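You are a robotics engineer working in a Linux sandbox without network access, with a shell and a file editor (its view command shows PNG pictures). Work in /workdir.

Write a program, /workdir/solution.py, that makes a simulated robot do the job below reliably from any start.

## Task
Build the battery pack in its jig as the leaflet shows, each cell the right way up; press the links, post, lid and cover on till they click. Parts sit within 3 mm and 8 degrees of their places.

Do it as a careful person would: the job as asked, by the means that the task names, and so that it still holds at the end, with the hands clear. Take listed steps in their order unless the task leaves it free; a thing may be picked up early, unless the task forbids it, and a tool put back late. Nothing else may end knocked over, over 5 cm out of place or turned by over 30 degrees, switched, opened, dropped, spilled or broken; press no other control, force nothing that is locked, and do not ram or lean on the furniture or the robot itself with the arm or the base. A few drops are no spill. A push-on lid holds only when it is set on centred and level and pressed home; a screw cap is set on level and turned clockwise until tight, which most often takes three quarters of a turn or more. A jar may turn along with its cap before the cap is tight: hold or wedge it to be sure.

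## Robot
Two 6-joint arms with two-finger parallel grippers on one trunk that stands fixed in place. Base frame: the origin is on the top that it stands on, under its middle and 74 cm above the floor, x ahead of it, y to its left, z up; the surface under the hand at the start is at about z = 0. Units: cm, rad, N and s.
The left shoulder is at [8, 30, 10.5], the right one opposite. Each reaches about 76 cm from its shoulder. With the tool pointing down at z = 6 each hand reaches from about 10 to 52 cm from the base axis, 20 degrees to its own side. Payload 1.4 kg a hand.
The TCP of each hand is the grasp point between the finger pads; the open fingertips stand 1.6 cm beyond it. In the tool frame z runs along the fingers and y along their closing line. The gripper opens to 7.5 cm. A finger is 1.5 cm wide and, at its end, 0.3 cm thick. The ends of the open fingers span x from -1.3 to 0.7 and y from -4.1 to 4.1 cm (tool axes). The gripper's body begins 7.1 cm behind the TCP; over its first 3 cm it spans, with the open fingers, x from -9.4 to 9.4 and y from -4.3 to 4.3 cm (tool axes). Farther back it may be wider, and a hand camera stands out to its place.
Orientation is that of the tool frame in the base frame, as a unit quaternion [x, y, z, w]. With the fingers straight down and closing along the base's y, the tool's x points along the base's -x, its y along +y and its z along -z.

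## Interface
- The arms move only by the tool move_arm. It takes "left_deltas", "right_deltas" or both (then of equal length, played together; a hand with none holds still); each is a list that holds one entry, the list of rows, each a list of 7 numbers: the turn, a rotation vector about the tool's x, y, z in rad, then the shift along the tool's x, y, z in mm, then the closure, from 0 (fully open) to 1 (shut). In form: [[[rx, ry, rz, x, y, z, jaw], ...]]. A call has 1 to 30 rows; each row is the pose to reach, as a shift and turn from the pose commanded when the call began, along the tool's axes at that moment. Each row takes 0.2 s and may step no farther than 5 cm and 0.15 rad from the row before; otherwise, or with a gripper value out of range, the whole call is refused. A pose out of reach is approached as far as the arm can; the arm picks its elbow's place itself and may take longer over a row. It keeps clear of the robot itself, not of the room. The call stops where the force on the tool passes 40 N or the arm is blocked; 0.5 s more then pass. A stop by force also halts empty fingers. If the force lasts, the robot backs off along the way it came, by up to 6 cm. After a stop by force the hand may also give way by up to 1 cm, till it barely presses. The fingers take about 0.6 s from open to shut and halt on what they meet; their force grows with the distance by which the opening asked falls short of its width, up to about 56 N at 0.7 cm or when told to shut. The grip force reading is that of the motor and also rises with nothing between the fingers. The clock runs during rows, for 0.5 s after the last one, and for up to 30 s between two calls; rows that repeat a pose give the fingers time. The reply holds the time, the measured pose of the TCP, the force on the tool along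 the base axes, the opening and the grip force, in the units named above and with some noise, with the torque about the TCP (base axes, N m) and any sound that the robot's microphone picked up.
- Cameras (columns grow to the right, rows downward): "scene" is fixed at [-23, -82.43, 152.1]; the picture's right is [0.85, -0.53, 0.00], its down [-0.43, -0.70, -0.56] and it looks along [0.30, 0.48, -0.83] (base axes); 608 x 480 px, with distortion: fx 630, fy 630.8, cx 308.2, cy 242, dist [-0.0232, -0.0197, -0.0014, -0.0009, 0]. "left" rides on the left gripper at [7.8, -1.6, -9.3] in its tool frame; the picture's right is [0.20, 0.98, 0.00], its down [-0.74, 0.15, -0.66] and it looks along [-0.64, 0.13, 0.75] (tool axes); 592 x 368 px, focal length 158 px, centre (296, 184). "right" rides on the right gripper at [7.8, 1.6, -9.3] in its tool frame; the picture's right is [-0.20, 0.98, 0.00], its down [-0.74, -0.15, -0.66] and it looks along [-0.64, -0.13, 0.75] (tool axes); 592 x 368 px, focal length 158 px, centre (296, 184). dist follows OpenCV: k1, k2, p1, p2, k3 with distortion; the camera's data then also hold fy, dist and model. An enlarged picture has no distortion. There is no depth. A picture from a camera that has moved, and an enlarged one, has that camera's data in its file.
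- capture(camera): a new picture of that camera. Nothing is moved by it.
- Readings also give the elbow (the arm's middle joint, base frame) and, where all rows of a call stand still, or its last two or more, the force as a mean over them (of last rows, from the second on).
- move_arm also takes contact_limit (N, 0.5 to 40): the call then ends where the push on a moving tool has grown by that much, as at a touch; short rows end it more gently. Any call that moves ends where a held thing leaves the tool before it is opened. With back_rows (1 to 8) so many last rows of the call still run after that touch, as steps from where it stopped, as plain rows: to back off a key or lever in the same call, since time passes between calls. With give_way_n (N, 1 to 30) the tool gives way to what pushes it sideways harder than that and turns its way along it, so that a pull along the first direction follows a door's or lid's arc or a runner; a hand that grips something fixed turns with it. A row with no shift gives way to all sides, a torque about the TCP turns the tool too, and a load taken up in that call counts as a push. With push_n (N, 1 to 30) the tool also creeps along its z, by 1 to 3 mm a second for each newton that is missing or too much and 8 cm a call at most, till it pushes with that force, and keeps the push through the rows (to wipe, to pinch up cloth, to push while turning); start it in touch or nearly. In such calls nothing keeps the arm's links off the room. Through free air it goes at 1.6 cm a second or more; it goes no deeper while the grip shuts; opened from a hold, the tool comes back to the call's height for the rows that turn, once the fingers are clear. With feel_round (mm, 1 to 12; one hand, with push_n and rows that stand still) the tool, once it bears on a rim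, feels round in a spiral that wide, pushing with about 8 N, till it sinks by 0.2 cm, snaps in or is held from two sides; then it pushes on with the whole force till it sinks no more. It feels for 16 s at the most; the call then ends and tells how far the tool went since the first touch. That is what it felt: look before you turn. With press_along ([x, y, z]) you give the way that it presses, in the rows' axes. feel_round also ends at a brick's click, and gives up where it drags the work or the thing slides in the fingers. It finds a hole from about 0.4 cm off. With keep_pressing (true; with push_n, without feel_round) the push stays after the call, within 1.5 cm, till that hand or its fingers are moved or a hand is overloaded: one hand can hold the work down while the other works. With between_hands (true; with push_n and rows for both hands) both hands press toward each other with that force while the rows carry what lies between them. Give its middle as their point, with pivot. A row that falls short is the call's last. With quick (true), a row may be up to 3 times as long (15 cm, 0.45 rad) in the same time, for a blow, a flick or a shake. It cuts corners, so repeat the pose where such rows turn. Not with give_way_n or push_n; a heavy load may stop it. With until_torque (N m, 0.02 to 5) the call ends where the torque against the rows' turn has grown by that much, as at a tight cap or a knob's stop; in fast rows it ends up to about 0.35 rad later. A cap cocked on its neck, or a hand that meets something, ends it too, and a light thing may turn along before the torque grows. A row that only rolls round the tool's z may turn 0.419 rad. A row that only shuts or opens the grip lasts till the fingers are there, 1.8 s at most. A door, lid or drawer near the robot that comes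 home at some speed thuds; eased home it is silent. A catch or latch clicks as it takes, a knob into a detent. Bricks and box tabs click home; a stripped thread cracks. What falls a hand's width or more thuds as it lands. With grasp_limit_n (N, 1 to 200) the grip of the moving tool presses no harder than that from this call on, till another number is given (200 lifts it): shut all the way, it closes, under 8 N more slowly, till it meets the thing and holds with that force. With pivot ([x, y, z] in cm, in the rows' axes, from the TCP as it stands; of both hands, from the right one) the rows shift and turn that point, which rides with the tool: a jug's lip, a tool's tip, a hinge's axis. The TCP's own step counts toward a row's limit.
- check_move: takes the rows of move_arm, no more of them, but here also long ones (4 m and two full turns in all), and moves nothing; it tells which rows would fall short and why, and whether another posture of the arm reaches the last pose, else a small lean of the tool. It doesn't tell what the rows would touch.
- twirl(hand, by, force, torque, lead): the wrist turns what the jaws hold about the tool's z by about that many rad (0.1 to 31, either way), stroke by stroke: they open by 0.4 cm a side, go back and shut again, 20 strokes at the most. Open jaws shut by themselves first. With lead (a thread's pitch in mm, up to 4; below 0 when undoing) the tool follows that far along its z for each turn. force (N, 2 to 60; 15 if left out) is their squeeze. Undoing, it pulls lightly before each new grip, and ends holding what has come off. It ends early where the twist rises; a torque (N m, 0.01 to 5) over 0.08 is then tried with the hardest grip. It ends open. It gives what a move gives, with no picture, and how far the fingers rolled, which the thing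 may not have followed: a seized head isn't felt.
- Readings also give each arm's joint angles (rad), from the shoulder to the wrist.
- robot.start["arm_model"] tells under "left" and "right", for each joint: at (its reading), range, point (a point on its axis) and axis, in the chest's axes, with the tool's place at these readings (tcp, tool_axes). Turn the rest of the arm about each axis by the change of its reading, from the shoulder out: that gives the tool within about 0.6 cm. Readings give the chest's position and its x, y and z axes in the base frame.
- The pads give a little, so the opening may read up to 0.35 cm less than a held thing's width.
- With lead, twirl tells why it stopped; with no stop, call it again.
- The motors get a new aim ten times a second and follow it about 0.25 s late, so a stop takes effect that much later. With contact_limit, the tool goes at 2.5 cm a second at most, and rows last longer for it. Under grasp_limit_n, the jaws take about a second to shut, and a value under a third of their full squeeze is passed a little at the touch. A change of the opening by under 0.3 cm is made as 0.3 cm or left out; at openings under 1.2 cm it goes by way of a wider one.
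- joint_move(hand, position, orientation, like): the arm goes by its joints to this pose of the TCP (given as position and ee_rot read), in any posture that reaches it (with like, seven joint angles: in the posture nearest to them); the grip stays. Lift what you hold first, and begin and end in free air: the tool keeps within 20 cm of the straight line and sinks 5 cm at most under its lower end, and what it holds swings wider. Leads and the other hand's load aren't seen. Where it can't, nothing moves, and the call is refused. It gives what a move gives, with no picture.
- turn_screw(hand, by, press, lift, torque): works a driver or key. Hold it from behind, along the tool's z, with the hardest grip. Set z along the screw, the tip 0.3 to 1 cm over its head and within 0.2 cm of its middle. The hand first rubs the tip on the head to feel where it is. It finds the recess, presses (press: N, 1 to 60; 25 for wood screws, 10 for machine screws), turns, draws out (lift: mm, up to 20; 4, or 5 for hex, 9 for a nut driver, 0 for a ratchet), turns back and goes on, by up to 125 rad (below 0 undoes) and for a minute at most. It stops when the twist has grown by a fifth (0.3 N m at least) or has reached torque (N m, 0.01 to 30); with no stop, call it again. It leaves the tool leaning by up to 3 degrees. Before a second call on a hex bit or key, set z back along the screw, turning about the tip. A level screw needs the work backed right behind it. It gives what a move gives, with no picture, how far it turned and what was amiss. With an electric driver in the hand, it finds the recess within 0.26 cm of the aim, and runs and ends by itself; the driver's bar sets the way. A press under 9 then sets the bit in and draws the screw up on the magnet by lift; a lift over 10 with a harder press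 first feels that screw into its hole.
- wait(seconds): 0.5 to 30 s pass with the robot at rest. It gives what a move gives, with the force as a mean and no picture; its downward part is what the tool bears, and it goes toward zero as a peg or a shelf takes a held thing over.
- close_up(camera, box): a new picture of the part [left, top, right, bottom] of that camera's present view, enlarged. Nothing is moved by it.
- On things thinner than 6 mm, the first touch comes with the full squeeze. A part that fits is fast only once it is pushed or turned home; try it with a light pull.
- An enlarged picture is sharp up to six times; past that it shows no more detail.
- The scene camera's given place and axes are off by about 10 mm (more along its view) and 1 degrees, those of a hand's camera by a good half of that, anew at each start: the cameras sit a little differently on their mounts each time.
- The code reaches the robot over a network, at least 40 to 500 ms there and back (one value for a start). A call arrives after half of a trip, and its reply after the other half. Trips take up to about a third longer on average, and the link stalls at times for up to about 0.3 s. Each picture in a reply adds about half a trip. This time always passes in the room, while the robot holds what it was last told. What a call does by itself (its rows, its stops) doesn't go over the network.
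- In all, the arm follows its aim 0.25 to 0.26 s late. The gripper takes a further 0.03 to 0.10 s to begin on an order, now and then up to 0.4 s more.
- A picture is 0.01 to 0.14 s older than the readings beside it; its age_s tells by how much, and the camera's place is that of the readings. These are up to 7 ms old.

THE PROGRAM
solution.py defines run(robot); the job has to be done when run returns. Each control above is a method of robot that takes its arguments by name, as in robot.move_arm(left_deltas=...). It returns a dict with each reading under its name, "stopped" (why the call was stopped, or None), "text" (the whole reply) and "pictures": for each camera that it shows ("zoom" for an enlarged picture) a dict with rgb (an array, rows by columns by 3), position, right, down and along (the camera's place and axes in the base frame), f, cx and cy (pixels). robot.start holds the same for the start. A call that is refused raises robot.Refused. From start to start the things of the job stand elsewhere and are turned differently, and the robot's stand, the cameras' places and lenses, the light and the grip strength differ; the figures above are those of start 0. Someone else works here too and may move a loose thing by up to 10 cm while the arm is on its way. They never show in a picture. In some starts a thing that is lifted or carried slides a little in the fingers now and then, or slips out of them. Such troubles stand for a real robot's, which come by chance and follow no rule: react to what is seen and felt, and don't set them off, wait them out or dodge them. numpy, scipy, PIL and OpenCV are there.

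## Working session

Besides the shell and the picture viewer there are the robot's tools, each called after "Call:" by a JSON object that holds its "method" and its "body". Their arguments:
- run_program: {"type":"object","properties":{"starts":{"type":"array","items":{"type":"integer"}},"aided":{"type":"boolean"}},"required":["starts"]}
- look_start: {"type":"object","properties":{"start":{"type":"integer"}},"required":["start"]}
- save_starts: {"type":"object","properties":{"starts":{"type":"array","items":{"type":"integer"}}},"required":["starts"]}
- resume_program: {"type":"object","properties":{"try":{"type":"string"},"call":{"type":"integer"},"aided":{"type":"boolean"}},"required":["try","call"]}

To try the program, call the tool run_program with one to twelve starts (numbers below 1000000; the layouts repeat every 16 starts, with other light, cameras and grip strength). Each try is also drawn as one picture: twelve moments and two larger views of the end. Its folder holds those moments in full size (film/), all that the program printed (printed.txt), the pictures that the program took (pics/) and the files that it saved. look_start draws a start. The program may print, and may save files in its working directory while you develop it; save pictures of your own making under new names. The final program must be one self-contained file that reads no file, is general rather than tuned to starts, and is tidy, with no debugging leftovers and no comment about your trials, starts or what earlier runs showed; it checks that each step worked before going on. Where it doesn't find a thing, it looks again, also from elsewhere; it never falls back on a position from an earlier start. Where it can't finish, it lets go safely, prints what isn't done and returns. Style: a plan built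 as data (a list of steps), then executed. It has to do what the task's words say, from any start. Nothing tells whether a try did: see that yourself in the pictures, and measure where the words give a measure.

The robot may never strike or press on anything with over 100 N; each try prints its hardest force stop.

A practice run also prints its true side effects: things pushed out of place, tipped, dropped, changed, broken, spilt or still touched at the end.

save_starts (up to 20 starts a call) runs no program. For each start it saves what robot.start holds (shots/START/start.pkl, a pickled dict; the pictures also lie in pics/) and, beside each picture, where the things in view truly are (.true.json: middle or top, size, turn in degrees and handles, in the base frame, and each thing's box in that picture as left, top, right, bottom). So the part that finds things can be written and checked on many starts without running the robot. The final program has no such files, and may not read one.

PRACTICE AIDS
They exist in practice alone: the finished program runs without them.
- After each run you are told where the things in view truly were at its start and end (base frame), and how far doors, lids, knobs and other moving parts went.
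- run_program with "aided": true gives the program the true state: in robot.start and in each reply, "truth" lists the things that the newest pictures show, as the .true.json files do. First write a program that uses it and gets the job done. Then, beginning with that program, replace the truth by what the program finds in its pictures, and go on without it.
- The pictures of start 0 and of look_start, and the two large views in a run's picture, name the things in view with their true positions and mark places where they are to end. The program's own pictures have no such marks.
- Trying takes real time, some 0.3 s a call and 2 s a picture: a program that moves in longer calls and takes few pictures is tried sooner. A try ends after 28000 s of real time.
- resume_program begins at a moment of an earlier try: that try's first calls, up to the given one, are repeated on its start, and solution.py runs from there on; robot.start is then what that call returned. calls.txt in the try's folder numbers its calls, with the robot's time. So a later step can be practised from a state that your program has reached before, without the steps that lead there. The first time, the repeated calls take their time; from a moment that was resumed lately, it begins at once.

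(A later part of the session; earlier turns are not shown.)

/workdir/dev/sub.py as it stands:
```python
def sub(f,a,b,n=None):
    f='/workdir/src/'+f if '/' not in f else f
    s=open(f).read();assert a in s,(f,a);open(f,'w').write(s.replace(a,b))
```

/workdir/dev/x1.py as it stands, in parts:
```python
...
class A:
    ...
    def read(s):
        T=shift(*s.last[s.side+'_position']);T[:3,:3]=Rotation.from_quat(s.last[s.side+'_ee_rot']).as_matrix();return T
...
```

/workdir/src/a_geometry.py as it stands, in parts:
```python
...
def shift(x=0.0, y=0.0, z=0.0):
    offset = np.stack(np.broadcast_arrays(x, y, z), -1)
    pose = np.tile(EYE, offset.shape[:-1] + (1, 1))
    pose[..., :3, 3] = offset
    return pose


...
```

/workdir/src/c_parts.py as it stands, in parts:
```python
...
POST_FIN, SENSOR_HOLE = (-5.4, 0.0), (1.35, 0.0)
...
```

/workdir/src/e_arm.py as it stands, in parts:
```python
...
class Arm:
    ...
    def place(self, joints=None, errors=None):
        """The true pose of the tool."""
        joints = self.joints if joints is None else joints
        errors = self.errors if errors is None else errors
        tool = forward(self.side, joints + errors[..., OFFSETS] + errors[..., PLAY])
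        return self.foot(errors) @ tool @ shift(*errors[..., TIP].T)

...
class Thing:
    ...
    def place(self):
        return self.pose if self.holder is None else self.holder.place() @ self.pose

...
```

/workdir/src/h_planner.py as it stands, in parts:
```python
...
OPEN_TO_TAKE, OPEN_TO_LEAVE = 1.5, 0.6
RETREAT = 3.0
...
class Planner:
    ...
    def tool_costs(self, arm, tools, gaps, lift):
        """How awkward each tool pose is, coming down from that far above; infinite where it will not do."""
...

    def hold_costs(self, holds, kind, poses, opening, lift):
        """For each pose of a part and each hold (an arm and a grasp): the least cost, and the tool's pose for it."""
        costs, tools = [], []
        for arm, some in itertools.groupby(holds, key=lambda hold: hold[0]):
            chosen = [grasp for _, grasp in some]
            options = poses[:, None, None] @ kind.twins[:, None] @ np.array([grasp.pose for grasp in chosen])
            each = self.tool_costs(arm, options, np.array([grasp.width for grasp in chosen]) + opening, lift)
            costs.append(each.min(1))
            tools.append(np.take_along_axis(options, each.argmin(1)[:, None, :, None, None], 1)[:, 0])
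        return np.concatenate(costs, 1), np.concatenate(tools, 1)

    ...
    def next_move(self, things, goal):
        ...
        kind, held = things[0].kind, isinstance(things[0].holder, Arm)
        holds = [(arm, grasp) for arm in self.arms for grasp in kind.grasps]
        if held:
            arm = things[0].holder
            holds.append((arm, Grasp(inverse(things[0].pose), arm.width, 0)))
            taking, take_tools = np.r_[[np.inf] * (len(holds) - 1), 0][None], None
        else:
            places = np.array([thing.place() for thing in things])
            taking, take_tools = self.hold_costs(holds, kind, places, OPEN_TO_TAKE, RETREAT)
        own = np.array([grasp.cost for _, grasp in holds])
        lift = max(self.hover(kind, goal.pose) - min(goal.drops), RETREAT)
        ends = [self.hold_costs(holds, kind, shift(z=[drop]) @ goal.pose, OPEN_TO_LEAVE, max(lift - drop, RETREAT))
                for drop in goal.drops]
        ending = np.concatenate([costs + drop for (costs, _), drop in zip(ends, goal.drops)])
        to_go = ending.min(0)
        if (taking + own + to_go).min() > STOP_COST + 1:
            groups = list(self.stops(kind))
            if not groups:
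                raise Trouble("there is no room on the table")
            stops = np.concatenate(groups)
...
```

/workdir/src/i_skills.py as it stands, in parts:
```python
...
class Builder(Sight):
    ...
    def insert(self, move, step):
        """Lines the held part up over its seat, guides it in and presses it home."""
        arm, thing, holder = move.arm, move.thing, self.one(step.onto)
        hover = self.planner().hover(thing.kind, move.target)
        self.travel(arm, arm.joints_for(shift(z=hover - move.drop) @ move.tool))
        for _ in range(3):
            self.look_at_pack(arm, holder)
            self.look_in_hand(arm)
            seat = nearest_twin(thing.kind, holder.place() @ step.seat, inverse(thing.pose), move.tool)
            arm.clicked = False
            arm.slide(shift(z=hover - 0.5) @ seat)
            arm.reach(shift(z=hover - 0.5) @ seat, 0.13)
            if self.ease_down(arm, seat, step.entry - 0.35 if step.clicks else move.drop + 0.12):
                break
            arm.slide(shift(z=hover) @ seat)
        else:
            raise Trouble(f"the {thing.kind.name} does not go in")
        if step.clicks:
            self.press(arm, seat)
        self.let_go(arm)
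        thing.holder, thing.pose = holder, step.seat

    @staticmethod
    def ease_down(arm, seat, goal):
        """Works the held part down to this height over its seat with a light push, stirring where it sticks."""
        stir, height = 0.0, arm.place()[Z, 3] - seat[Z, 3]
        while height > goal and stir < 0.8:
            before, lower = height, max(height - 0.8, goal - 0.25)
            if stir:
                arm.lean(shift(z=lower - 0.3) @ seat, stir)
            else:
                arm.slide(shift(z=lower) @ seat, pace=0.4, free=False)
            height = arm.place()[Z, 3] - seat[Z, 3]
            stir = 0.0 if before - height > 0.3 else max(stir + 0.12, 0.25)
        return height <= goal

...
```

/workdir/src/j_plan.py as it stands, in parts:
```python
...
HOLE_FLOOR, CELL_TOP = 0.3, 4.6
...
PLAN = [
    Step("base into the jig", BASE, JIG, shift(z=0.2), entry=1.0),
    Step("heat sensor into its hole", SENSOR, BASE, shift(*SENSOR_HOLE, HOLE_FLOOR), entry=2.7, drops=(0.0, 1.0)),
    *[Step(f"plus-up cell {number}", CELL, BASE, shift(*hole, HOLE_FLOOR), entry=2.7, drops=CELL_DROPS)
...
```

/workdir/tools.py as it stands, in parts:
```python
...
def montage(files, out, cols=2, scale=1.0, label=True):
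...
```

```bash
cd /workdir && sed -n '/^ACCOMPLISH base/,$p' runs/019_start34/out.txt | cut -c1-170 | sed -n '14,125p'
```

```text
  P r t157 n5 [ 45.77 -24.95   7.94] off [ 1.54 -0.92  2.04] w F [ 2.  0. -1.] g0.65 
  M 100 r sensor e0.85 p0.30 OK (45.75 -24.92 3.59 y118.3 t2.6) step [ 0.21  2.4  -0.    1.04  0.07  1.05]
NEXT_MOVE right sensor (45.75 -24.92 3.59 y118.3 t2.5) w0.8 tool [ 29.08 -12.55   5.84] tilt 2 (29.32 -12.54 0.49 y-84.8 t0.3) drop 1.00 final True cpu 0.0/48
  P r t165 n34 [ 29.11 -12.34   8.53] off [1.67 2.13 5.18] c F [1. 1. 2.] g0.65 
  M 101 r base e0.86 p0.90 OK (29.17 -11.14 0.22 y-84.7 t0.3) step [ 0.41 -0.26  0.1  -0.61 -0.22  0.37]
  M 102 r sensor e0.91 p0.30 OK (29.45 -12.43 4.11 y5.1 t2.0) step [-0.19 -2.07  0.    0.33 -0.05 -0.42]
  P r t167 n1 [ 29.   -12.56   7.84] off [-1.84 -0.2  -1.72] w F [-1.  1. -0.] g0.65 
  P r t168 n1 [ 29.13 -12.57   7.9 ] off [-0.55 -0.28 -1.09] w F [-2. -2. -2.] g0.65 
  P r t169 n4 [ 29.27 -12.62   7.21] off [ 0.83 -0.84  1.14] w F [1. 1. 2.] g0.65 
  P r t171 n4 [ 29.2  -12.49   6.55] off [0.13 0.44 1.37] w F [-0.  1.  1.] g0.65 
  P r t172 n2 [ 29.28 -12.62   5.95] off [ 0.96 -0.79  1.91] w F [-0.  1.  1.] g0.65 
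  P r t173 n1 [ 29.22 -12.63   5.99] off [-0.62 -0.15  0.38] c F [-1. -1. -1.] g0.65 
  P r t174 n1 [ 29.21 -12.65   6.  ] off [-0.74 -0.35  0.45] c F [-0. -1. -1.] g1.45 
  P r t176 n5 [ 29.27 -12.73   9.13] off [ 0.61 -0.82  1.32] w F [-2. -1. -3.] g1.45 
  P r t176 n1 [ 29.4  -12.84  12.01] off [ 1.31 -1.09 -1.19] w F [-3. -1. -2.] g1.45 
  M 103 r base e0.85 p0.81 OK (29.21 -11.32 0.24 y-85.0 t0.2) step [-0.07 -0.03 -0.23  1.3  -0.01  0.48]
  M 104 r sensor e0.97 p0.65 OK (29.33 -12.56 1.30 y-84.8 t0.5) step [-0.48  0.21  0.01  0.09  0.1   7.86]
INSPECT heat sensor into its hole [-0.44  0.19  0.    0.09  0.17  7.67] cpu 0.7/50
ACCOMPLISH heat sensor into its hole ============================== cpu 3.5/50
NEXT_MOVE right cell (30.06 5.39 0.27 y-6.1 t0.0) w2.2 tool [29.94  5.23  4.94] tilt 12  drop 0.00 final False cpu 0.2/50
  P r t181 n13 [29.9   5.26 12.16] off [-0.39  0.34  2.14] w F [-5. -7. -4.] g1.45 
  P r t182 n1 [29.89  5.41 12.16] off [0.13 0.74 4.84] c F [1. 0. 1.] g3.75 
  M 105 r rack e0.93 p0.82 OK (32.00 14.28 0.02 y95.1 t0.2) step [-0.06 -0.15  0.05  1.1   0.15  0.62]
  M 106 r cell e0.83 p0.75 OK (29.98 5.45 0.39 y-6.1 t0.2) step [-0.18 -0.07 -0.02 -0.83  0.48  1.22]
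  M 107 r cell e0.87 p0.79 OK (29.60 9.57 4.70 y179.9 t179.7) step [-0.24 -0.14 -0.02 -0.55 -6.5  -0.97]
  M 108 r cell e0.80 p0.68 OK (28.90 17.93 0.31 y-3.1 t0.2) step [-0.    0.08 -0.02  0.49 -3.92  0.2 ]
  M 109 r cell e0.77 p0.84 OK (19.49 21.48 -0.04 y43.9 t0.3) step [ 0.25 -0.16  0.   -3.25 -3.18 -0.47]
VIEW missing  cpu 2.2/52
  M 110 r cell e0.85 p0.78 OK (30.00 5.52 0.34 y-6.1 t0.2) step [-0.09  0.06 -0.02 -0.19 -0.17  0.62]
  P r t186 n2 [29.92  5.47  7.96] off [ 0.21  0.88 -0.03] w F [3. 5. 2.] g3.75 
  P r t188 n5 [30.03  5.29  5.04] off [ 1.33 -0.96  0.79] w F [2. 3. 0.] g3.75 
  P r t189 n1 [29.8   5.43  5.04] off [-0.94  0.43  0.8 ] w F [1. 0. 1.] g3.75 
  P r t190 n1 [29.79  5.44  5.04] off [ 1.67 -1.33  4.19] c F [-0. -2. -0.] g2.12 
  P r t192 n5 [29.77  5.44  7.68] off [-0.28  0.06 -3.6 ] w F [-2. -6. -3.] g2.12 
  M 111 r cell e0.83 p0.68 OK (29.96 5.65 2.87 y54.2 t1.1) step [-1.14 -0.26  0.06  0.89 -0.7  -1.02]
NEXT_MOVE right cell (29.94 5.64 2.88 y54.1 t1.0) w2.2 tool [27.15 -5.95  5.33] tilt 12 (27.42 -5.91 0.49 y-84.8 t0.2) drop 0.00 final True cpu 0.1/53
  P r t196 n16 [27.01 -5.82 11.48] off [-1.35  1.25  1.27] w F [2. 4. 0.] g2.12 
  M 112 r base e0.88 p0.87 OK (29.35 -11.19 0.21 y-85.0 t0.3) step [ 0.31  0.07 -0.13  0.27  1.44  0.13]
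  M 113 r cell e0.82 p0.77 OK (27.15 -5.75 6.63 y5.3 t0.3) step [-0.18 -0.01  0.04  0.07 -0.11 -0.06]
  P r t198 n1 [27.1  -5.95 10.88] off [-0.46  0.06  0.26] w F [ 1.  4. -0.] g2.12 
  P r t199 n2 [27.1  -5.88 10.18] off [-0.52  0.77  1.  ] w F [0. 0. 1.] g2.12 
  P r t201 n4 [27.16 -5.97  9.21] off [ 0.12 -0.11 -1.66] w F [-0.  1.  1.] g2.12 
  P r t202 n4 [27.21 -6.04  8.2 ] off [ 0.58 -0.78 -2.14] w F [-1. -0.  0.] g2.12 
  P r t203 n4 [27.1  -5.93  7.34] off [-0.53  0.3  -0.64] w F [ 0. -1. -0.] g2.12 
  P r t205 n4 [27.18 -6.01  6.46] off [ 0.32 -0.51 -0.77] w F [-0.  0.  1.] g2.12 
  P r t206 n4 [27.15 -5.97  5.44] off [ 0.01 -0.1  -2.23] w F [-0. -1.  0.] g2.12 
  P r t207 n1 [27.26 -5.99  5.47] off [ 1.11 -0.19  0.35] c F [1. 3. 0.] g2.12 
  P r t208 n1 [27.23 -5.99  5.47] off [ 0.82 -0.17  0.31] c F [-1. -1. -0.] g2.83 
  P r t210 n5 [27.26 -5.95  8.48] off [0.31 0.35 0.17] w F [ 0. -0. -2.] g2.83 
  P r t211 n1 [27.36 -5.93 11.61] off [0.91 0.19 1.25] w F [-2. -1. -2.] g2.83 
  M 114 r base e0.85 p0.85 OK (29.31 -11.23 0.22 y-84.9 t0.2) step [ 0.11  0.01 -0.1   0.67  0.96  0.24]
  M 115 r cell e0.83 p0.83 OK (27.36 -5.92 0.69 y-84.8 t0.2) step [-0.2   0.09  0.04 -0.09 -0.79  2.01]
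INSPECT plus-up cell 1 [-0.18  0.08  0.   -0.04 -0.49  1.58] cpu 0.7/55
ACCOMPLISH plus-up cell 1 ============================== cpu 4.9/55
NEXT_MOVE left cell (28.90 17.98 0.29 y-3.1 t0.2) w2.2 tool [28.8  17.81  4.97] tilt 12  drop 0.00 final False cpu 0.2/55
  P r t216 n19 [ 23.58 -44.26  17.06] off [ 0.35  1.12 -0.62] w F [-1.  0. -1.] g2.83 
  P l t220 n13 [28.91 17.78 11.9 ] off [ 1.04 -0.29 -0.73] w F [-0.  0.  4.] g0.00 
  P l t221 n1 [28.91 17.85 11.81] off [0.85 0.58 3.05] c F [0. 0. 1.] g3.70 
  M 116 l rack e0.82 p0.88 OK (31.89 14.46 -0.22 y95.0 t0.4) step [ 0.28 -0.33 -0.02  2.62  1.14 -1.77]
  M 117 l cell e0.77 p0.86 OK (40.68 12.86 -0.09 y12.9 t0.3) step [-0.13 -0.24  0.02  0.21  3.41 -0.85]
  M 118 l cell e0.82 p0.69 OK (28.96 18.06 0.28 y-3.1 t0.3) step [-0.23 -0.    0.02  0.52  0.9  -0.11]
  M 119 l cell e0.82 p0.47 OK (34.25 18.50 4.62 y174.4 t179.9) step [-0.05 -0.08 -0.   -1.48 -4.23 -0.34]
  M 120 l cell e0.69 p0.70 OK (43.33 18.25 -0.09 y-32.1 t0.3) step [ 0.04 -0.29  0.04 -0.53  1.53 -0.9 ]
VIEW missing  cpu 2.1/57
  M 121 l cell e0.81 p0.68 OK (28.97 18.06 0.30 y-3.1 t0.3) step [-0.18 -0.05  0.02  0.07 -0.11  0.12]
  P l t225 n2 [28.99 18.04  7.75] off [ 1.2   1.35 -2.19] w F [ 0. -1.  2.] g3.70 
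  P l t227 n4 [28.93 17.8   5.06] off [ 0.6  -1.03  0.91] w F [-0.  0.  0.] g3.70 
  P l t228 n1 [28.98 17.78  5.02] off [ 2.94 -0.07  4.07] c F [0. 0. 3.] g2.10 
  P l t230 n5 [29.03 17.64  8.19] off [ 0.53 -1.4   1.67] w F [ 0.  0. -1.] g2.10 
  M 122 l cell e0.82 p0.73 OK (29.10 17.91 3.28 y56.9 t1.0) step [ 1.37 -0.38 -0.07  0.08  0.8  -1.37]
NEXT_MOVE left cell (29.10 17.90 3.29 y56.9 t0.9) w2.2 tool [30.18 -8.16  5.36] tilt 12 (30.27 -8.37 0.50 y-84.8 t0.1) drop 0.00 final True cpu 0.1/58
  P l t238 n32 [30.11 -8.14 10.93] off [ 1.58  0.72 -7.79] c F [ 0. -1. -1.] g2.10 
  M 123 l base e0.78 p0.72 OK (29.40 -11.11 0.26 y-85.1 t0.3) step [ 0.16 -0.14 -0.22 -0.54  1.83  0.51]
  M 124 l cell e0.68 p0.65 OK (30.02 -8.29 5.96 y-54.8 t1.2) step [-0.1   0.14 -0.02  0.09 -0.07 -0.22]
  P l t241 n1 [30.2  -8.09 11.27] off [0.26 0.38 3.97] w F [ 1. -3.  1.] g2.10 
  P l t242 n1 [30.2  -8.11 10.68] off [ 0.21  0.17 -1.93] w F [ 0. -2.  1.] g2.10 
  P l t242 n1 [30.14 -8.09 10.68] off [-0.38  0.41 -1.93] w F [-1.  2. -2.] g2.10 
  P l t243 n1 [30.22 -8.27 11.04] off [ 0.47 -1.41  1.65] w F [-3.  2. -1.] g2.10 
  P l t244 n1 [30.23 -8.08 10.9 ] off [0.5  0.51 0.27] w F [ 4. -6.  2.] g2.10 
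  P l t246 n4 [30.04 -8.09 10.18] off [-1.33  0.36  0.77] w F [ 1. -2.  0.] g2.10 
  P l t247 n4 [30.23 -7.99  9.46] off [0.51 1.44 0.84] w F [ 0.  0. -0.] g2.10 
  P l t249 n4 [29.99 -8.08  8.41] off [-1.84  0.47 -2.52] w F [-0.  1. -0.] g2.10 
  P l t250 n4 [30.24 -8.02  7.53] off [ 0.69  1.12 -0.87] w F [ 3. -2.  1.] g2.10 
  P l t252 n4 [30.06 -8.11  6.7 ] off [-1.19  0.18 -0.25] w F [ 2. -1.  0.] g2.10 
  P l t253 n4 [30.21 -8.02  6.12] off [0.33 1.06 2.24] w F [ 0. -1.  2.] g2.10 
  P l t254 n4 [30.03 -8.15  5.98] off [-1.43 -0.19  6.56] w F [ 2. -2.  5.] g2.10 
  P l t259 n19 [30.12 -8.05  5.92] off [-0.56  0.77  9.73] c F [ 0. -0.  3.] g2.10 
  P l t263 n18 [30.13 -8.06  5.88] off [-0.46  0.67  9.34] c F [ 2. -0.  3.] g2.10 
  P l t267 n18 [30.19 -8.04  5.74] off [0.17 0.95 7.93] c F [-2.  2.  1.] g2.10 
  P l t271 n18 [30.22 -8.05  5.67] off [0.47 0.83 7.24] c F [-1.  3.  1.] g2.12 
  P l t276 n18 [30.18 -8.06  5.6 ] off [0.06 0.67 6.53] c F [-1.  1.  1.] g2.12 
  P l t278 n10 [30.25 -8.17 11.14] off [ 0.72 -0.44 -2.34] w F [-2.  2. -1.] g2.10 
  M 125 l base e0.79 p0.74 OK (29.37 -11.06 0.16 y-84.6 t0.2) step [-0.04 -0.06  0.27 -0.97  1.41 -0.44]
  M 126 l cell e0.69 p0.66 OK (30.26 -8.53 6.30 y-54.8 t0.6) step [-0.24  0.02 -0.02  0.04 -0.17 -0.05]
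  P l t281 n1 [30.16 -8.08 10.77] off [-0.13  0.25 -1.  ] w F [ 1. -2.  0.] g2.10 
  P l t282 n2 [30.1  -8.04 10.12] off [-0.73  0.7   1.49] w F [ 3. -4. -1.] g2.10 
  P l t283 n4 [30.12 -8.07  9.59] off [-0.51  0.35  2.69] w F [ 1. -3.  0.] g2.10 
  P l t284 n4 [30.02 -8.02  9.  ] off [-1.5   0.92  2.08] w F [ 2. -3.  1.] g2.10 
  P l t286 n4 [30.12 -7.93  8.05] off [-0.54  1.79 -1.47] w F [ 0. -2.  0.] g2.10 
  P l t287 n4 [30.05 -8.09  7.48] off [-1.19  0.22  2.27] w F [-1.  1.  1.] g2.10 
  P l t289 n4 [30.11 -8.05  6.87] off [-0.6   0.56  1.92] w F [-0.  0.  0.] g2.10 
  P l t290 n4 [30.15 -8.1   6.43] off [-0.2   0.09  3.59] w F [ 1. -1.  0.] g2.10 
  P l t291 n2 [29.99 -8.14  6.18] off [-1.79 -0.35  5.46] w F [ 3. -3.  1.] g2.10 
  P l t296 n21 [30.02 -8.09  5.99] off [-1.54  0.17  9.18] c F [-0. -1.  3.] g2.10 
  P l t300 n18 [30.06 -8.08  5.91] off [-1.13  0.25  9.73] c F [-1.  2.  1.] g2.10 
  P l t305 n18 [30.03 -8.13  5.88] off [-1.45 -0.23  9.42] c F [-1.  2.  1.] g2.10 
  P l t309 n18 [30.03 -8.16  5.68] off [-1.45 -0.5   7.41] c F [-2.  1.  0.] g2.10 
  P l t313 n18 [30.03 -8.16  5.63] off [-1.44 -0.49  6.91] c F [-1. -1.  1.] g2.10 
  P l t316 n10 [30.19 -8.07 11.38] off [0.21 0.34 0.09] w F [-2.  2. -2.] g2.10 
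  M 127 l base e0.80 p0.75 OK (29.30 -11.11 0.20 y-84.9 t0.3) step [-0.04 -0.09 -0.01 -0.34  0.68  0.01]
  M 128 l cell e0.68 p0.67 OK (30.27 -8.34 6.50 y-55.1 t0.3) step [-0.06  0.04 -0.02 -0.04 -0.04  0.01]
  P l t318 n1 [30.09 -8.13 11.17] off [-0.89 -0.37  3.  ] w F [ 3. -3.  2.] g2.10 
```

```bash
cd /workdir && python3 -c "
import tools,cv2
ims=[cv2.imread('runs/019_start34/dbg/%04d.jpg'%n) for n in (102,104,113,115,123,124)]
tools.montage(ims,'tmp/a.png',2)"; sed -n '/^ACCOMPLISH plus-up cell 1/,$p' runs/019_start32/out.txt | cut -c1-170 | sed -n '18,42p'
```

```text
  M 103 l cell e0.79 p0.79 OK (28.34 4.59 6.30 y-49.0 t0.1) step [-0.17 -0.04  0.01  0.13 -0.14 -0.13]
  P l t267 n1 [28.17  4.63 10.59] off [-1.69  0.55 -0.36] w F [-1.  2.  0.] g2.11 
  P l t268 n1 [28.46  4.65 10.54] off [ 1.22  0.73 -0.91] w F [-3.  4. -3.] g2.11 
  P l t269 n1 [28.29  4.56 10.61] off [-0.48 -0.13 -0.24] w F [ 1. -0. -2.] g2.11 
  P l t270 n4 [28.4   4.63  9.88] off [0.59 0.53 0.71] w F [ 1. -1.  1.] g2.11 
  P l t271 n4 [28.32  4.5   9.3 ] off [-0.24 -0.69  2.21] w F [ 1. -1.  0.] g2.11 
  P l t273 n4 [28.42  4.68  8.43] off [ 0.81  1.08 -0.71] w F [-3.  3. -1.] g2.11 
  P l t274 n4 [28.41  4.49  7.91] off [ 0.7  -0.82  2.82] w F [ 2. -2.  0.] g2.11 
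  P l t276 n4 [28.36  4.53  7.21] off [ 0.15 -0.42  1.  ] w F [0. 1. 0.] g2.11 
  P l t277 n4 [28.39  4.57  6.54] off [0.51 0.02 1.29] w F [ 0. -1.  1.] g2.11 
  P l t278 n4 [28.25  4.53  6.17] off [-0.96 -0.42  4.37] w F [-0.  1.  2.] g2.11 
  P l t280 n4 [28.35  4.62  6.1 ] off [0.04 0.52 7.22] w F [-1.  1.  4.] g2.11 
  P l t284 n18 [28.32  4.57  6.03] off [-0.25  0.01 10.34] c F [-1.  1.  3.] g2.11 
  P l t288 n18 [28.33  4.61  5.96] off [-0.15  0.41 10.34] c F [-0.  0.  5.] g2.11 
  P l t292 n18 [28.34  4.56  5.68] off [-0.02 -0.08  8.18] c F [ 0. -0.  3.] g2.11 
  P l t296 n18 [28.38  4.61  5.58] off [0.38 0.34 8.47] c F [-1. -1.  3.] g2.12 
  P l t300 n18 [28.3   4.55  5.49] off [-0.4  -0.19  7.56] c F [ 1. -0.  4.] g2.12 
  P l t303 n10 [28.47  4.6  11.01] off [ 1.3   0.32 -1.19] w F [-1.  0. -3.] g2.11 
  M 104 l base e0.87 p0.75 OK (27.78 1.53 0.26 y-79.0 t0.3) step [ 0.13 -0.04  0.45  0.09  1.11  0.06]
  M 105 l cell e0.79 p0.79 OK (28.51 4.40 6.39 y-49.1 t0.4) step [-0.15 -0.07  0.01  0.02 -0.1   0.  ]
  P l t305 n1 [28.31  4.49 10.96] off [-0.36 -0.72  3.26] w F [0. 0. 1.] g2.11 
  P l t305 n1 [28.45  4.64 10.47] off [ 1.06  0.75 -1.59] w F [-0. -1.  2.] g2.11 
  P l t306 n1 [28.18  4.67 10.61] off [-1.66  1.07 -0.26] w F [ 0. -0. -2.] g2.11 
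  P l t307 n1 [28.37  4.54 10.66] off [ 0.26 -0.29  0.33] w F [-0.  2. -0.] g2.11 
  P l t308 n4 [28.33  4.51  9.86] off [-0.16 -0.58  0.  ] w F [ 2. -1.  1.] g2.11 
```

View /workdir/tmp/a.png

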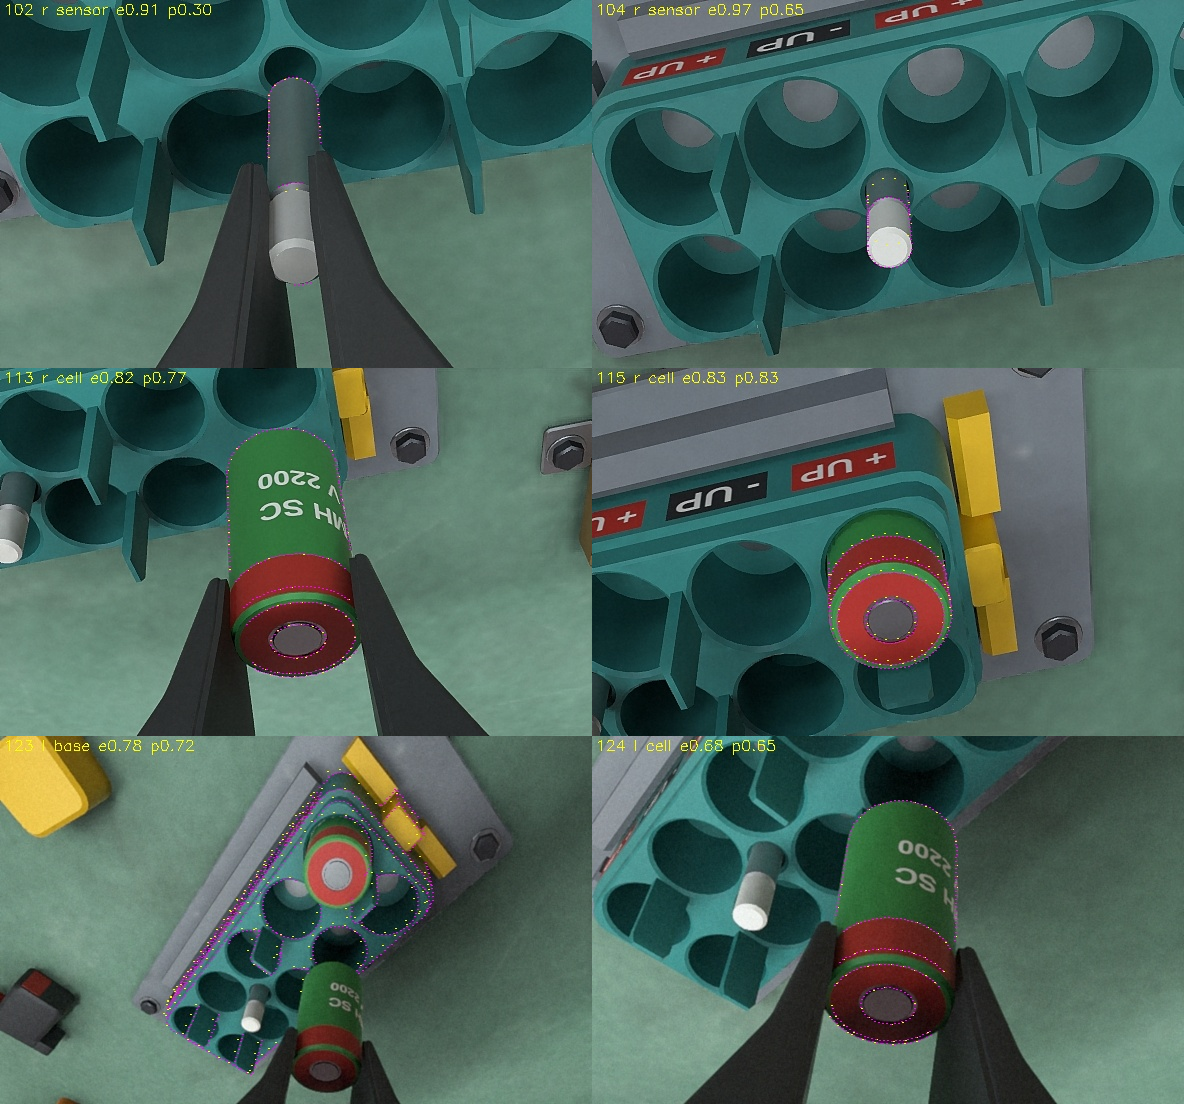

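```bash
cd /workdir && cat > /tmp/p.py <<'EOF'
exec(open('/workdir/dev/sub.py').read())
sub('h_planner.py','''    def hold_costs(self, holds, kind, poses, opening, lift):
        """For each pose of a part and each hold (an arm and a grasp): the least cost, and the tool's pose for it."""
''','''    def hold_costs(self, holds, kind, poses, openings=(OPEN_TO_TAKE,), lift=RETREAT):
        """For each pose of a part and each hold (an arm and a grasp): the least cost, and the tool's pose for it."""
''')
sub('h_planner.py','''            each = self.tool_costs(arm, options, np.array([grasp.width for grasp in chosen]) + opening, lift)
''','''            widths = np.array([grasp.width for grasp in chosen])
            each = np.max([self.tool_costs(arm, options, widths + opening, lift) for opening in openings], 0)
''')
sub('h_planner.py',', OPEN_TO_TAKE, RETREAT)',')')
sub('h_planner.py','goal.pose, OPEN_TO_LEAVE, max','goal.pose, (0, OPEN_TO_LEAVE), max')
sub('j_plan.py','shift(*SENSOR_HOLE, HOLE_FLOOR), entry=2.7, drops=(0.0, 1.0))','shift(*SENSOR_HOLE, 1.2), entry=1.8, drops=(0.0, 0.7))')
sub('j_plan.py','entry=1.0)','entry=1.15)')
sub('i_skills.py','''            if self.ease_down(arm, seat, step.entry - 0.35 if step.clicks else move.drop + 0.12):
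''','''            enough = step.entry - (0.35 if step.clicks else 0.8)
            if self.ease_down(arm, seat, enough if step.clicks else move.drop + 0.12, enough):
''')
sub('i_skills.py','''    def ease_down(arm, seat, goal):
        """Works the held part down to this height over its seat with a light push, stirring where it sticks."""
        stir, height = 0.0, arm.place()[Z, 3] - seat[Z, 3]
        while height > goal and stir < 0.8:
''','''    def ease_down(arm, seat, goal, enough):
        """Works the held part down toward a height over its seat with a light push, and stirs where it
        sticks before it is deep enough."""
        stir, height = 0.0, arm.place()[Z, 3] - seat[Z, 3]
        while height > goal and stir < (0.8 if height > enough else 0.1):
''')
sub('i_skills.py','return height <= goal','return height <= max(goal, enough)')
EOF
python3 /tmp/p.py && dev/mk.sh dev/hooks.py; python3 dev/plan1.py runs/019_start32 runs/019_start34
```

```text
import 1.0s
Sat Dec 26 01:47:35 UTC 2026
start32 25s baseintot:L0>(40,40)0 L0>0 | heatsenso:R12>12 | L6>6 | L12>12 | L6>6d1.4 | L18>18d1.4 |  !!!the way is blocked | L6>6d1.4 | L6>6d1.4 | L12>12d1.4 | L24>24d1.8 | L12>12d1.8 | L5>5 | R5>5 | R5>5 | L20>20 | terminalp: !!!no arm can bring the post to its place | lid:R20>20 | contactco:R20>20
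start34 16s baseintot:R10>10 | heatsenso:R6>6 | R12>12 | L12>12 | L12>12d1.4 | L18>18d1.4 | R30>30 | L12>12d1.4 | L12>12d1.8 | L18>18d1.4 | R18>18d1.4 | L24>24d1.8 | R5>5 | R5>5 | R5>5 |  !!!the way is blocked | terminalp:R0>(18,-19)0 R30>60 | lid:R20>20 | contactco:L10>10
```

Call:
{"method": "run_program", "body": {"starts": [34,32], "aided": true}}

```text
start 34: the program ran to its end; ended at 648 s after 456 calls; force stops 0; side effects: bp cell7 is still touched; picture: runs/020_start34/film.png
truly, at the start (base frame, cm): pack base middle [40.1, -3.2, 2.7], turned -109.0 degrees; green cell middle [16.1, 23.6, 2.2], turned -152.0 degrees; green cell middle [26.4, 16.6, 2.5], turned -81.0 degrees; green cell middle [25.8, 20.7, 2.5], turned -81.0 degrees; green cell middle [27.1, 12.4, 2.5], turned -81.0 degrees; green cell middle [27.7, 8.3, 2.5], turned -81.0 degrees; green cell middle [30.5, 25.7, 2.5], turned -81.0 degrees; green cell middle [40.2, 21.9, 2.2], turned -95.0 degrees; green cell middle [31.1, 21.6, 2.5], turned -81.0 degrees; green cell middle [37.9, 16.3, 2.2], turned 62.0 degrees; green cell middle [33.1, 9.1, 2.5], turned -81.0 degrees; heat sensor middle [45.2, -20.9, 2.4], turned -81.0 degrees; cell link middle [39.5, -29.9, 0.5], turned -97.0 degrees; cell link middle [47.7, -40.1, 0.5], turned 142.0 degrees; cell link middle [14.3, -34.9, 0.5], turned -54.0 degrees; cell link middle [29.1, -33.0, 0.5], turned 7.0 degrees
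truly, at the end (base frame, cm): pack base middle [28.0, -8.1, 3.1], turned -81.0 degrees; green cell middle [26.7, -8.6, 2.9], turned -116.0 degrees; green cell middle [26.4, -6.0, 2.9], turned 162.0 degrees; green cell middle [28.9, -5.6, 2.9], turned 134.0 degrees; green cell middle [28.5, -3.0, 2.9], turned -135.0 degrees; green cell middle [27.2, -11.3, 2.9], turned -101.0 degrees; green cell middle [27.5, -14.0, 2.9], turned -69.0 degrees; green cell middle [30.2, -13.7, 8.4], turned -71.0 degrees; green cell middle [29.8, -10.9, 2.9], turned 110.0 degrees; green cell middle [29.3, -8.3, 2.9], turned -71.0 degrees; heat sensor middle [28.2, -9.8, 3.7], turned -75.0 degrees; cell link middle [39.5, -29.9, 0.5], turned -97.0 degrees; cell link middle [47.7, -40.1, 0.5], turned 142.0 degrees; cell link middle [14.3, -34.9, 0.5], turned -54.0 degrees; cell link middle [29.1, -33.0, 0.5], turned 7.0 degrees; terminal post middle [21.8, -23.4, 1.0], turned -90.0 degrees
Stopped: the base does not show clearly. Not done: minus-up cell 5, link 1, link 2, link 3, link 4, terminal post, lid, contact cover.

start 32: the program ran to its end; ended at 387 s after 257 calls; force stops 0; side effects: none; picture: runs/020_start32/film.png
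truly, at the start (base frame, cm): pack base middle [14.8, 12.1, 2.7], turned 91.0 degrees; green cell middle [14.8, 28.5, 2.2], turned -84.0 degrees; green cell middle [26.4, 26.6, 2.5], turned -81.0 degrees; green cell middle [19.0, 31.4, 2.2], turned 161.0 degrees; green cell middle [27.1, 22.4, 2.5], turned -81.0 degrees; green cell middle [38.9, 6.1, 2.2], turned 60.0 degrees; green cell middle [30.5, 35.7, 2.5], turned -81.0 degrees; green cell middle [31.8, 27.4, 2.5], turned -81.0 degrees; green cell middle [31.1, 31.6, 2.5], turned -81.0 degrees; green cell middle [32.4, 23.3, 2.5], turned -81.0 degrees; green cell middle [33.1, 19.1, 2.5], turned -81.0 degrees; heat sensor middle [45.2, -10.9, 2.4], turned -81.0 degrees; cell link middle [24.5, -25.7, 0.5], turned 130.0 degrees; cell link middle [13.3, -9.1, 0.5], turned -148.0 degrees; cell link middle [15.1, -1.8, 0.5], turned 29.0 degrees; cell link middle [47.0, -29.9, 0.5], turned -103.0 degrees
truly, at the end (base frame, cm): pack base middle [28.0, 1.9, 3.1], turned -81.0 degrees; green cell middle [14.8, 28.5, 2.2], turned -84.0 degrees; green cell middle [26.4, 26.6, 2.5], turned -81.0 degrees; green cell middle [29.8, -0.9, 2.9], turned 33.0 degrees; green cell middle [27.1, 22.4, 2.5], turned -81.0 degrees; green cell middle [28.9, 4.5, 2.9], turned 80.0 degrees; green cell middle [30.5, 35.7, 2.5], turned -81.0 degrees; green cell middle [26.8, 1.4, 2.9], turned -158.0 degrees; green cell middle [31.1, 31.6, 2.5], turned -81.0 degrees; green cell middle [25.9, 6.7, 2.9], turned 27.0 degrees; green cell middle [33.1, 19.1, 2.5], turned -81.0 degrees; heat sensor middle [28.2, 0.3, 3.7], turned -162.0 degrees; cell link middle [24.5, -25.7, 0.5], turned 130.0 degrees; cell link middle [47.0, -29.9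, 0.5], turned -103.0 degrees; terminal post middle [13.1, -19.7, 1.0], turned 63.0 degrees; pack lid middle [35.4, -29.5, 1.8], turned 99.0 degrees
Stopped: the fingers met something on their way to the cell. Not done: plus-up cell 5, minus-up cell 1, minus-up cell 2, minus-up cell 3, minus-up cell 4, minus-up cell 5, link 1, link 2, link 3, link 4, terminal post, lid, contact cover.
```

```bash
cd /workdir && grep -E '^(NEXT|INSPECT|TROUBLE)|M [0-9]+ . base' runs/020_start34/out.txt | cut -c1-150 | tail -42; echo; tail -14 runs/020_start32/out.txt | cut -c1-200
```

```text
NEXT_MOVE left cell (19.54 21.84 2.92 y-90.2 t0.5) w2.2 tool [ 28.5  -10.94   6.86] tilt 13 (28.57 -11.03 0.50 y-84.3 t0.2) drop 1.45 final True cpu 0
  M 132 l base e0.77 p0.69 OK (29.83 -10.94 0.28 y-84.5 t0.3) step [ 0.13 -0.03 -0.19  0.35 -0.41  0.82]
  M 134 l base e0.79 p0.73 OK (29.97 -10.83 0.12 y-84.2 t0.1) step [ 0.02  0.11  0.09 -0.61  1.1  -0.96]
INSPECT plus-up cell 3 [ 0.02 -0.58  0.   -0.4  -0.71  1.34] cpu 1.1/65
NEXT_MOVE left cell (40.95 13.20 -0.01 y-11.5 t0.1) w2.2 tool [41.02 13.6   4.61] tilt 24  drop 0.00 final False cpu 0.2/65
NEXT_MOVE left cell (41.05 13.37 2.95 y-101.6 t0.8) w2.2 tool [ 31.15 -13.07   6.58] tilt 24 (31.42 -13.46 0.53 y-84.3 t0.2) drop 1.45 final True cpu 
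  M 144 l base e0.80 p0.76 OK (29.85 -11.07 0.31 y-84.6 t0.3) step [ 0.04 -0.17 -0.28  1.62 -0.23  0.95]
  M 146 l base e0.77 p0.85 OK (30.02 -10.81 0.18 y-84.1 t0.1) step [-0.03  0.2   0.2  -1.01  1.69 -0.49]
INSPECT plus-up cell 4 [-0.09 -0.37  0.   -0.53 -0.16  1.63] cpu 1.4/72
NEXT_MOVE left cell (43.57 18.84 -0.01 y8.8 t0.1) w2.2 tool [43.68 19.13  4.65] tilt 18  drop 0.00 final False cpu 0.2/72
NEXT_MOVE left cell (43.64 18.84 2.64 y-111.0 t0.6) w2.2 tool [ 29.08 -16.03   5.29] tilt 18 (29.10 -16.43 0.54 y-84.3 t0.1) drop 0.00 final True cpu 
  M 153 l base e0.71 p0.57 OK (29.68 -11.02 0.27 y-84.6 t0.1) step [ 0.02 -0.   -0.28  0.75 -1.87  0.33]
  M 155 l base e0.70 p0.62 OK (29.83 -10.97 0.21 y-84.4 t0.1) step [ 0.03 -0.   -0.04  0.26 -0.23 -0.24]
  M 157 l base e0.69 p0.56 OK (30.00 -10.82 0.17 y-84.2 t0.1) step [ 0.03  0.18  0.14 -1.03  1.64 -0.63]
INSPECT plus-up cell 5 [ 0.21 -0.08  0.   -0.43 -0.42  1.94] cpu 1.2/78
NEXT_MOVE right cell (30.25 10.28 4.61 y178.3 t179.8) w2.2 tool [30.09 10.02  4.96] tilt 18  drop 0.00 final False cpu 0.2/78
NEXT_MOVE right cell (29.87 9.74 6.92 y-122.0 t179.7) w2.2 tool [30.36 -5.48  7.14] tilt 17 (30.63 -5.42 4.81 y95.6 t179.9) drop 1.80 final True cpu 0
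  M 162 r base e0.85 p0.75 OK (29.98 -11.00 0.22 y-84.7 t0.2) step [ 0.19 -0.04 -0.31  0.86  1.08  0.08]
  M 164 r base e0.83 p0.77 OK (29.91 -10.97 0.23 y-84.6 t0.2) step [ 0.01 -0.09 -0.13  0.4   0.22  0.13]
INSPECT minus-up cell 1 [ 0.66  0.19  0.   -0.25 -0.49 -0.36] cpu 0.8/83
NEXT_MOVE left cell (29.84 14.43 4.61 y152.0 t179.8) w2.2 tool [29.67 14.32  4.99] tilt 12  drop 0.00 final False cpu 0.2/83
NEXT_MOVE left cell (29.72 14.03 7.59 y-147.9 t178.5) w2.2 tool [28.36 -8.2   6.89] tilt 11 (28.33 -8.37 4.82 y95.5 t179.9) drop 1.80 final True cpu 0
  M 169 l base e0.65 p0.52 OK (29.78 -10.99 0.23 y-84.6 t0.2) step [-0.03 -0.1  -0.18  0.47 -1.16  0.05]
  M 171 l base e0.65 p0.35 -- (30.01 -10.81 0.14 y-84.4 t0.1) step [ 0.04  0.13  0.13 -1.18  1.44 -0.84]
  M 172 l base e0.66 p0.42 OK (30.00 -10.81 0.14 y-84.4 t0.1) step [ 0.06  0.12  0.11 -1.13  1.37 -0.78]
INSPECT minus-up cell 2 [-0.03 -0.68  0.    1.32 -0.15 -1.68] cpu 1.4/87
NEXT_MOVE right cell (35.82 6.36 4.31 y172.5 t179.9) w2.2 tool [35.44  6.2   4.62] tilt 24  drop 0.00 final False cpu 0.1/87
NEXT_MOVE right cell (35.79 6.40 4.54 y176.9 t179.9) w2.2 tool [35.76  6.    4.85] tilt 24  drop 0.00 final False cpu 0.2/90
NEXT_MOVE right cell (35.99 6.10 7.25 y-93.8 t178.9) w2.2 tool [ 31.24 -11.24   6.93] tilt 23 (31.18 -10.78 4.81 y95.5 t179.9) drop 1.80 final True cp
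  M 183 r base e0.86 p0.75 OK (29.94 -10.88 0.20 y-84.7 t0.1) step [ 0.02  0.07 -0.22 -0.36  0.61 -0.1 ]
  M 185 r base e0.88 p0.79 OK (29.80 -10.78 0.23 y-84.4 t0.1) step [-0.09  0.06  0.18 -1.29 -0.77  0.35]
INSPECT minus-up cell 3 [-0.42  0.85  0.   -0.67 -0.25 -1.06] cpu 0.8/93
NEXT_MOVE left cell (33.95 23.21 4.59 y175.3 t179.9) w2.2 tool [33.99 23.62  4.9 ] tilt 24  drop 0.00 final False cpu 0.1/93
NEXT_MOVE left cell (34.16 23.32 7.58 y85.5 t179.3) w2.2 tool [ 29.01 -13.35   7.09] tilt 24 (28.84 -13.69 4.82 y95.5 t179.9) drop 1.80 final True cpu
  M 190 l base e0.73 p0.24 OK (29.75 -11.06 0.36 y-84.7 t0.3) step [-0.02 -0.13 -0.14  1.57 -1.41  1.46]
  M 192 l base e0.75 p0.34 OK (29.87 -10.88 0.16 y-84.6 t0.1) step [-0.07  0.19 -0.03 -0.32  0.03 -0.73]
INSPECT minus-up cell 4 [ 0.58 -0.74  0.    0.79  0.41 -1.97] cpu 1.3/97
NEXT_MOVE left cell (34.49 18.85 4.59 y175.9 t179.9) w2.2 tool [34.52 19.25  4.91] tilt 24  drop 0.00 final False cpu 0.1/98
NEXT_MOVE left cell (34.65 19.26 7.68 y86.2 t179.4) w2.2 tool [ 31.63 -15.67   7.16] tilt 24 (31.68 -16.16 4.83 y95.5 t179.9) drop 1.80 final True cpu
  M 197 l base e0.66 p0.34 -- (29.81 -11.07 0.30 y-84.5 t0.3) step [ 0.07 -0.24  0.04  1.5  -0.69  0.64]
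  M 198 l base e0.66 p0.30 -- (29.81 -11.06 0.31 y-84.5 t0.2) step [ 0.02 -0.2   0.04  1.41 -0.73  0.78]
TROUBLE in accomplish the base does not show clearly

  M 120 l base e0.89 p0.76 OK (27.50 1.91 0.24 y-79.1 t0.2) step [-0.01  0.01  0.08 -0.09  0.11  0.02]
  M 121 l cell e0.82 p0.77 OK (29.20 -0.44 0.77 y-79.2 t0.3) step [ 0.05 -0.11 -0.01 -0.82 -0.62  2.18]
INSPECT plus-up cell 4 [ 0.05 -0.1   0.   -0.57 -0.41  1.67] cpu 0.7/67
ACCOMPLISH plus-up cell 4 ============================== cpu 4.0/67
NEXT_MOVE right cell (13.49 28.50 -0.01 y-13.9 t0.1) w2.2 tool [14.08 27.94  4.28] tilt 54  drop 0.00 final False cpu 5.6/73
  P l t372 n22 [22.53 42.32 16.83] off [-0.71  1.31  0.82] w F [3. 1. 1.] g2.81 
  P r t382 n46 [14.   27.89 11.9 ] off [ 2.1  -0.78 11.76] c F [1. 1. 1.] g2.82 
  P r t383 n1 [13.99 27.84 11.51] off [ 2.38 -0.98  6.12] c F [-1. -4. -1.] g3.72 
  M 122 r cell e0.66 p0.83 OK (13.00 28.53 0.05 y-13.9 t0.3) step [ 0.16  0.15  0.04 -4.82 -0.92  0.56]
VIEW missing  cpu 0.8/74
  M 123 r cell e0.64 p0.83 OK (13.09 28.49 0.00 y-14.0 t0.3) step [ 0.09  0.1  -0.03  0.08 -0.08  0.07]
  P r t386 n2 [13.6  27.69  6.6 ] off [-0.82 -2.32 -6.75] w F [-1. -1. -1.] g3.72 
  P r t387 n4 [13.64 27.84  5.73] off [-0.35 -0.76 14.55] w F [ 0.  1. -0.] g3.72 stopped in row 3 (right hand): TOUCH's line, as far along as t
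TROUBLE in accomplish the fingers met something on their way to the cell
```

```bash
cd /workdir && python3 -c "
import tools,cv2
ims=[cv2.imread('runs/020_start34/dbg/%04d.jpg'%n) for n in (190,198)]+[cv2.imread('runs/020_start32/dbg/%04d.jpg'%n) for n in (122,)]+[cv2.resize(cv2.imread(sorted(__import__('glob').glob('runs/020_start32/film/*'))[-1]),None,fx=.76,fy=.76)]
tools.montage(ims,'tmp/a.png',2)"; ls runs/020_start32/film/
```

```text
00_0s.png
01_17s.png
02_41s.png
03_58s.png
04_93s.png
05_113s.png
06_145s.png
07_181s.png
08_227s.png
09_267s.png
10_331s.png
11_387s.png
```

View /workdir/tmp/a.png

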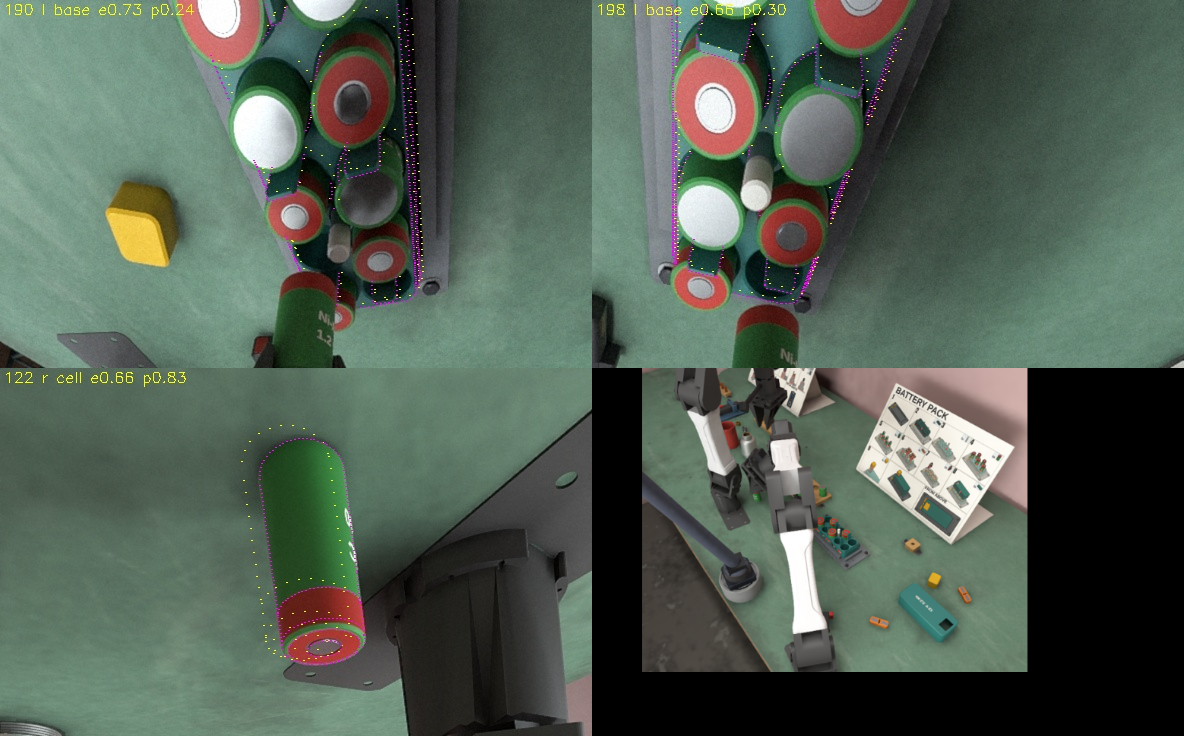

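```bash
cd /workdir; tail -3 runs/020_start32/calls.txt | cut -c1-900; echo; grep -c . runs/020_start34/calls.txt; grep -E '^  P.* n(1[789]|2[0-2]) .* c F' runs/020_start34/out.txt | wc -l; grep -n 'ACCOMPLISH minus-up cell 4' -B4 runs/020_start34/out.txt | cut -c1-120; sed -n '432,441p' runs/020_start34/calls.txt | cut -c1-140
```

```text
255 384.4 s close_up
256 386.1 s move_arm
257 387.4 s move_arm

456
12
535-  P l t627 n1 [ 29.26 -13.65  13.34] off [-0.7  -1.19  1.34] w F [-4.  6. -4.] g2.80 
536-  M 192 l base e0.75 p0.34 OK (29.87 -10.88 0.16 y-84.6 t0.1) step [-0.07  0.19 -0.03 -0.32  0.03 -0.73]
537-  M 193 l cell e0.69 p0.89 OK (28.88 -13.59 5.10 y95.5 t178.9) step [ 0.64 -0.81 -0.    1.29  0.62 -2.73]
538-INSPECT minus-up cell 4 [ 0.58 -0.74  0.    0.79  0.41 -1.97] cpu 1.3/97
539:ACCOMPLISH minus-up cell 4 ============================== cpu 4.6/98
432 615.2 s move_arm
433 616.6 s move_arm
434 618.1 s move_arm
435 619.5 s move_arm
436 620.9 s move_arm
437 622.3 s move_arm
438 623.1 s move_arm
439 624.2 s move_arm
440 625.8 s move_arm
441 626.7 s move_arm
```

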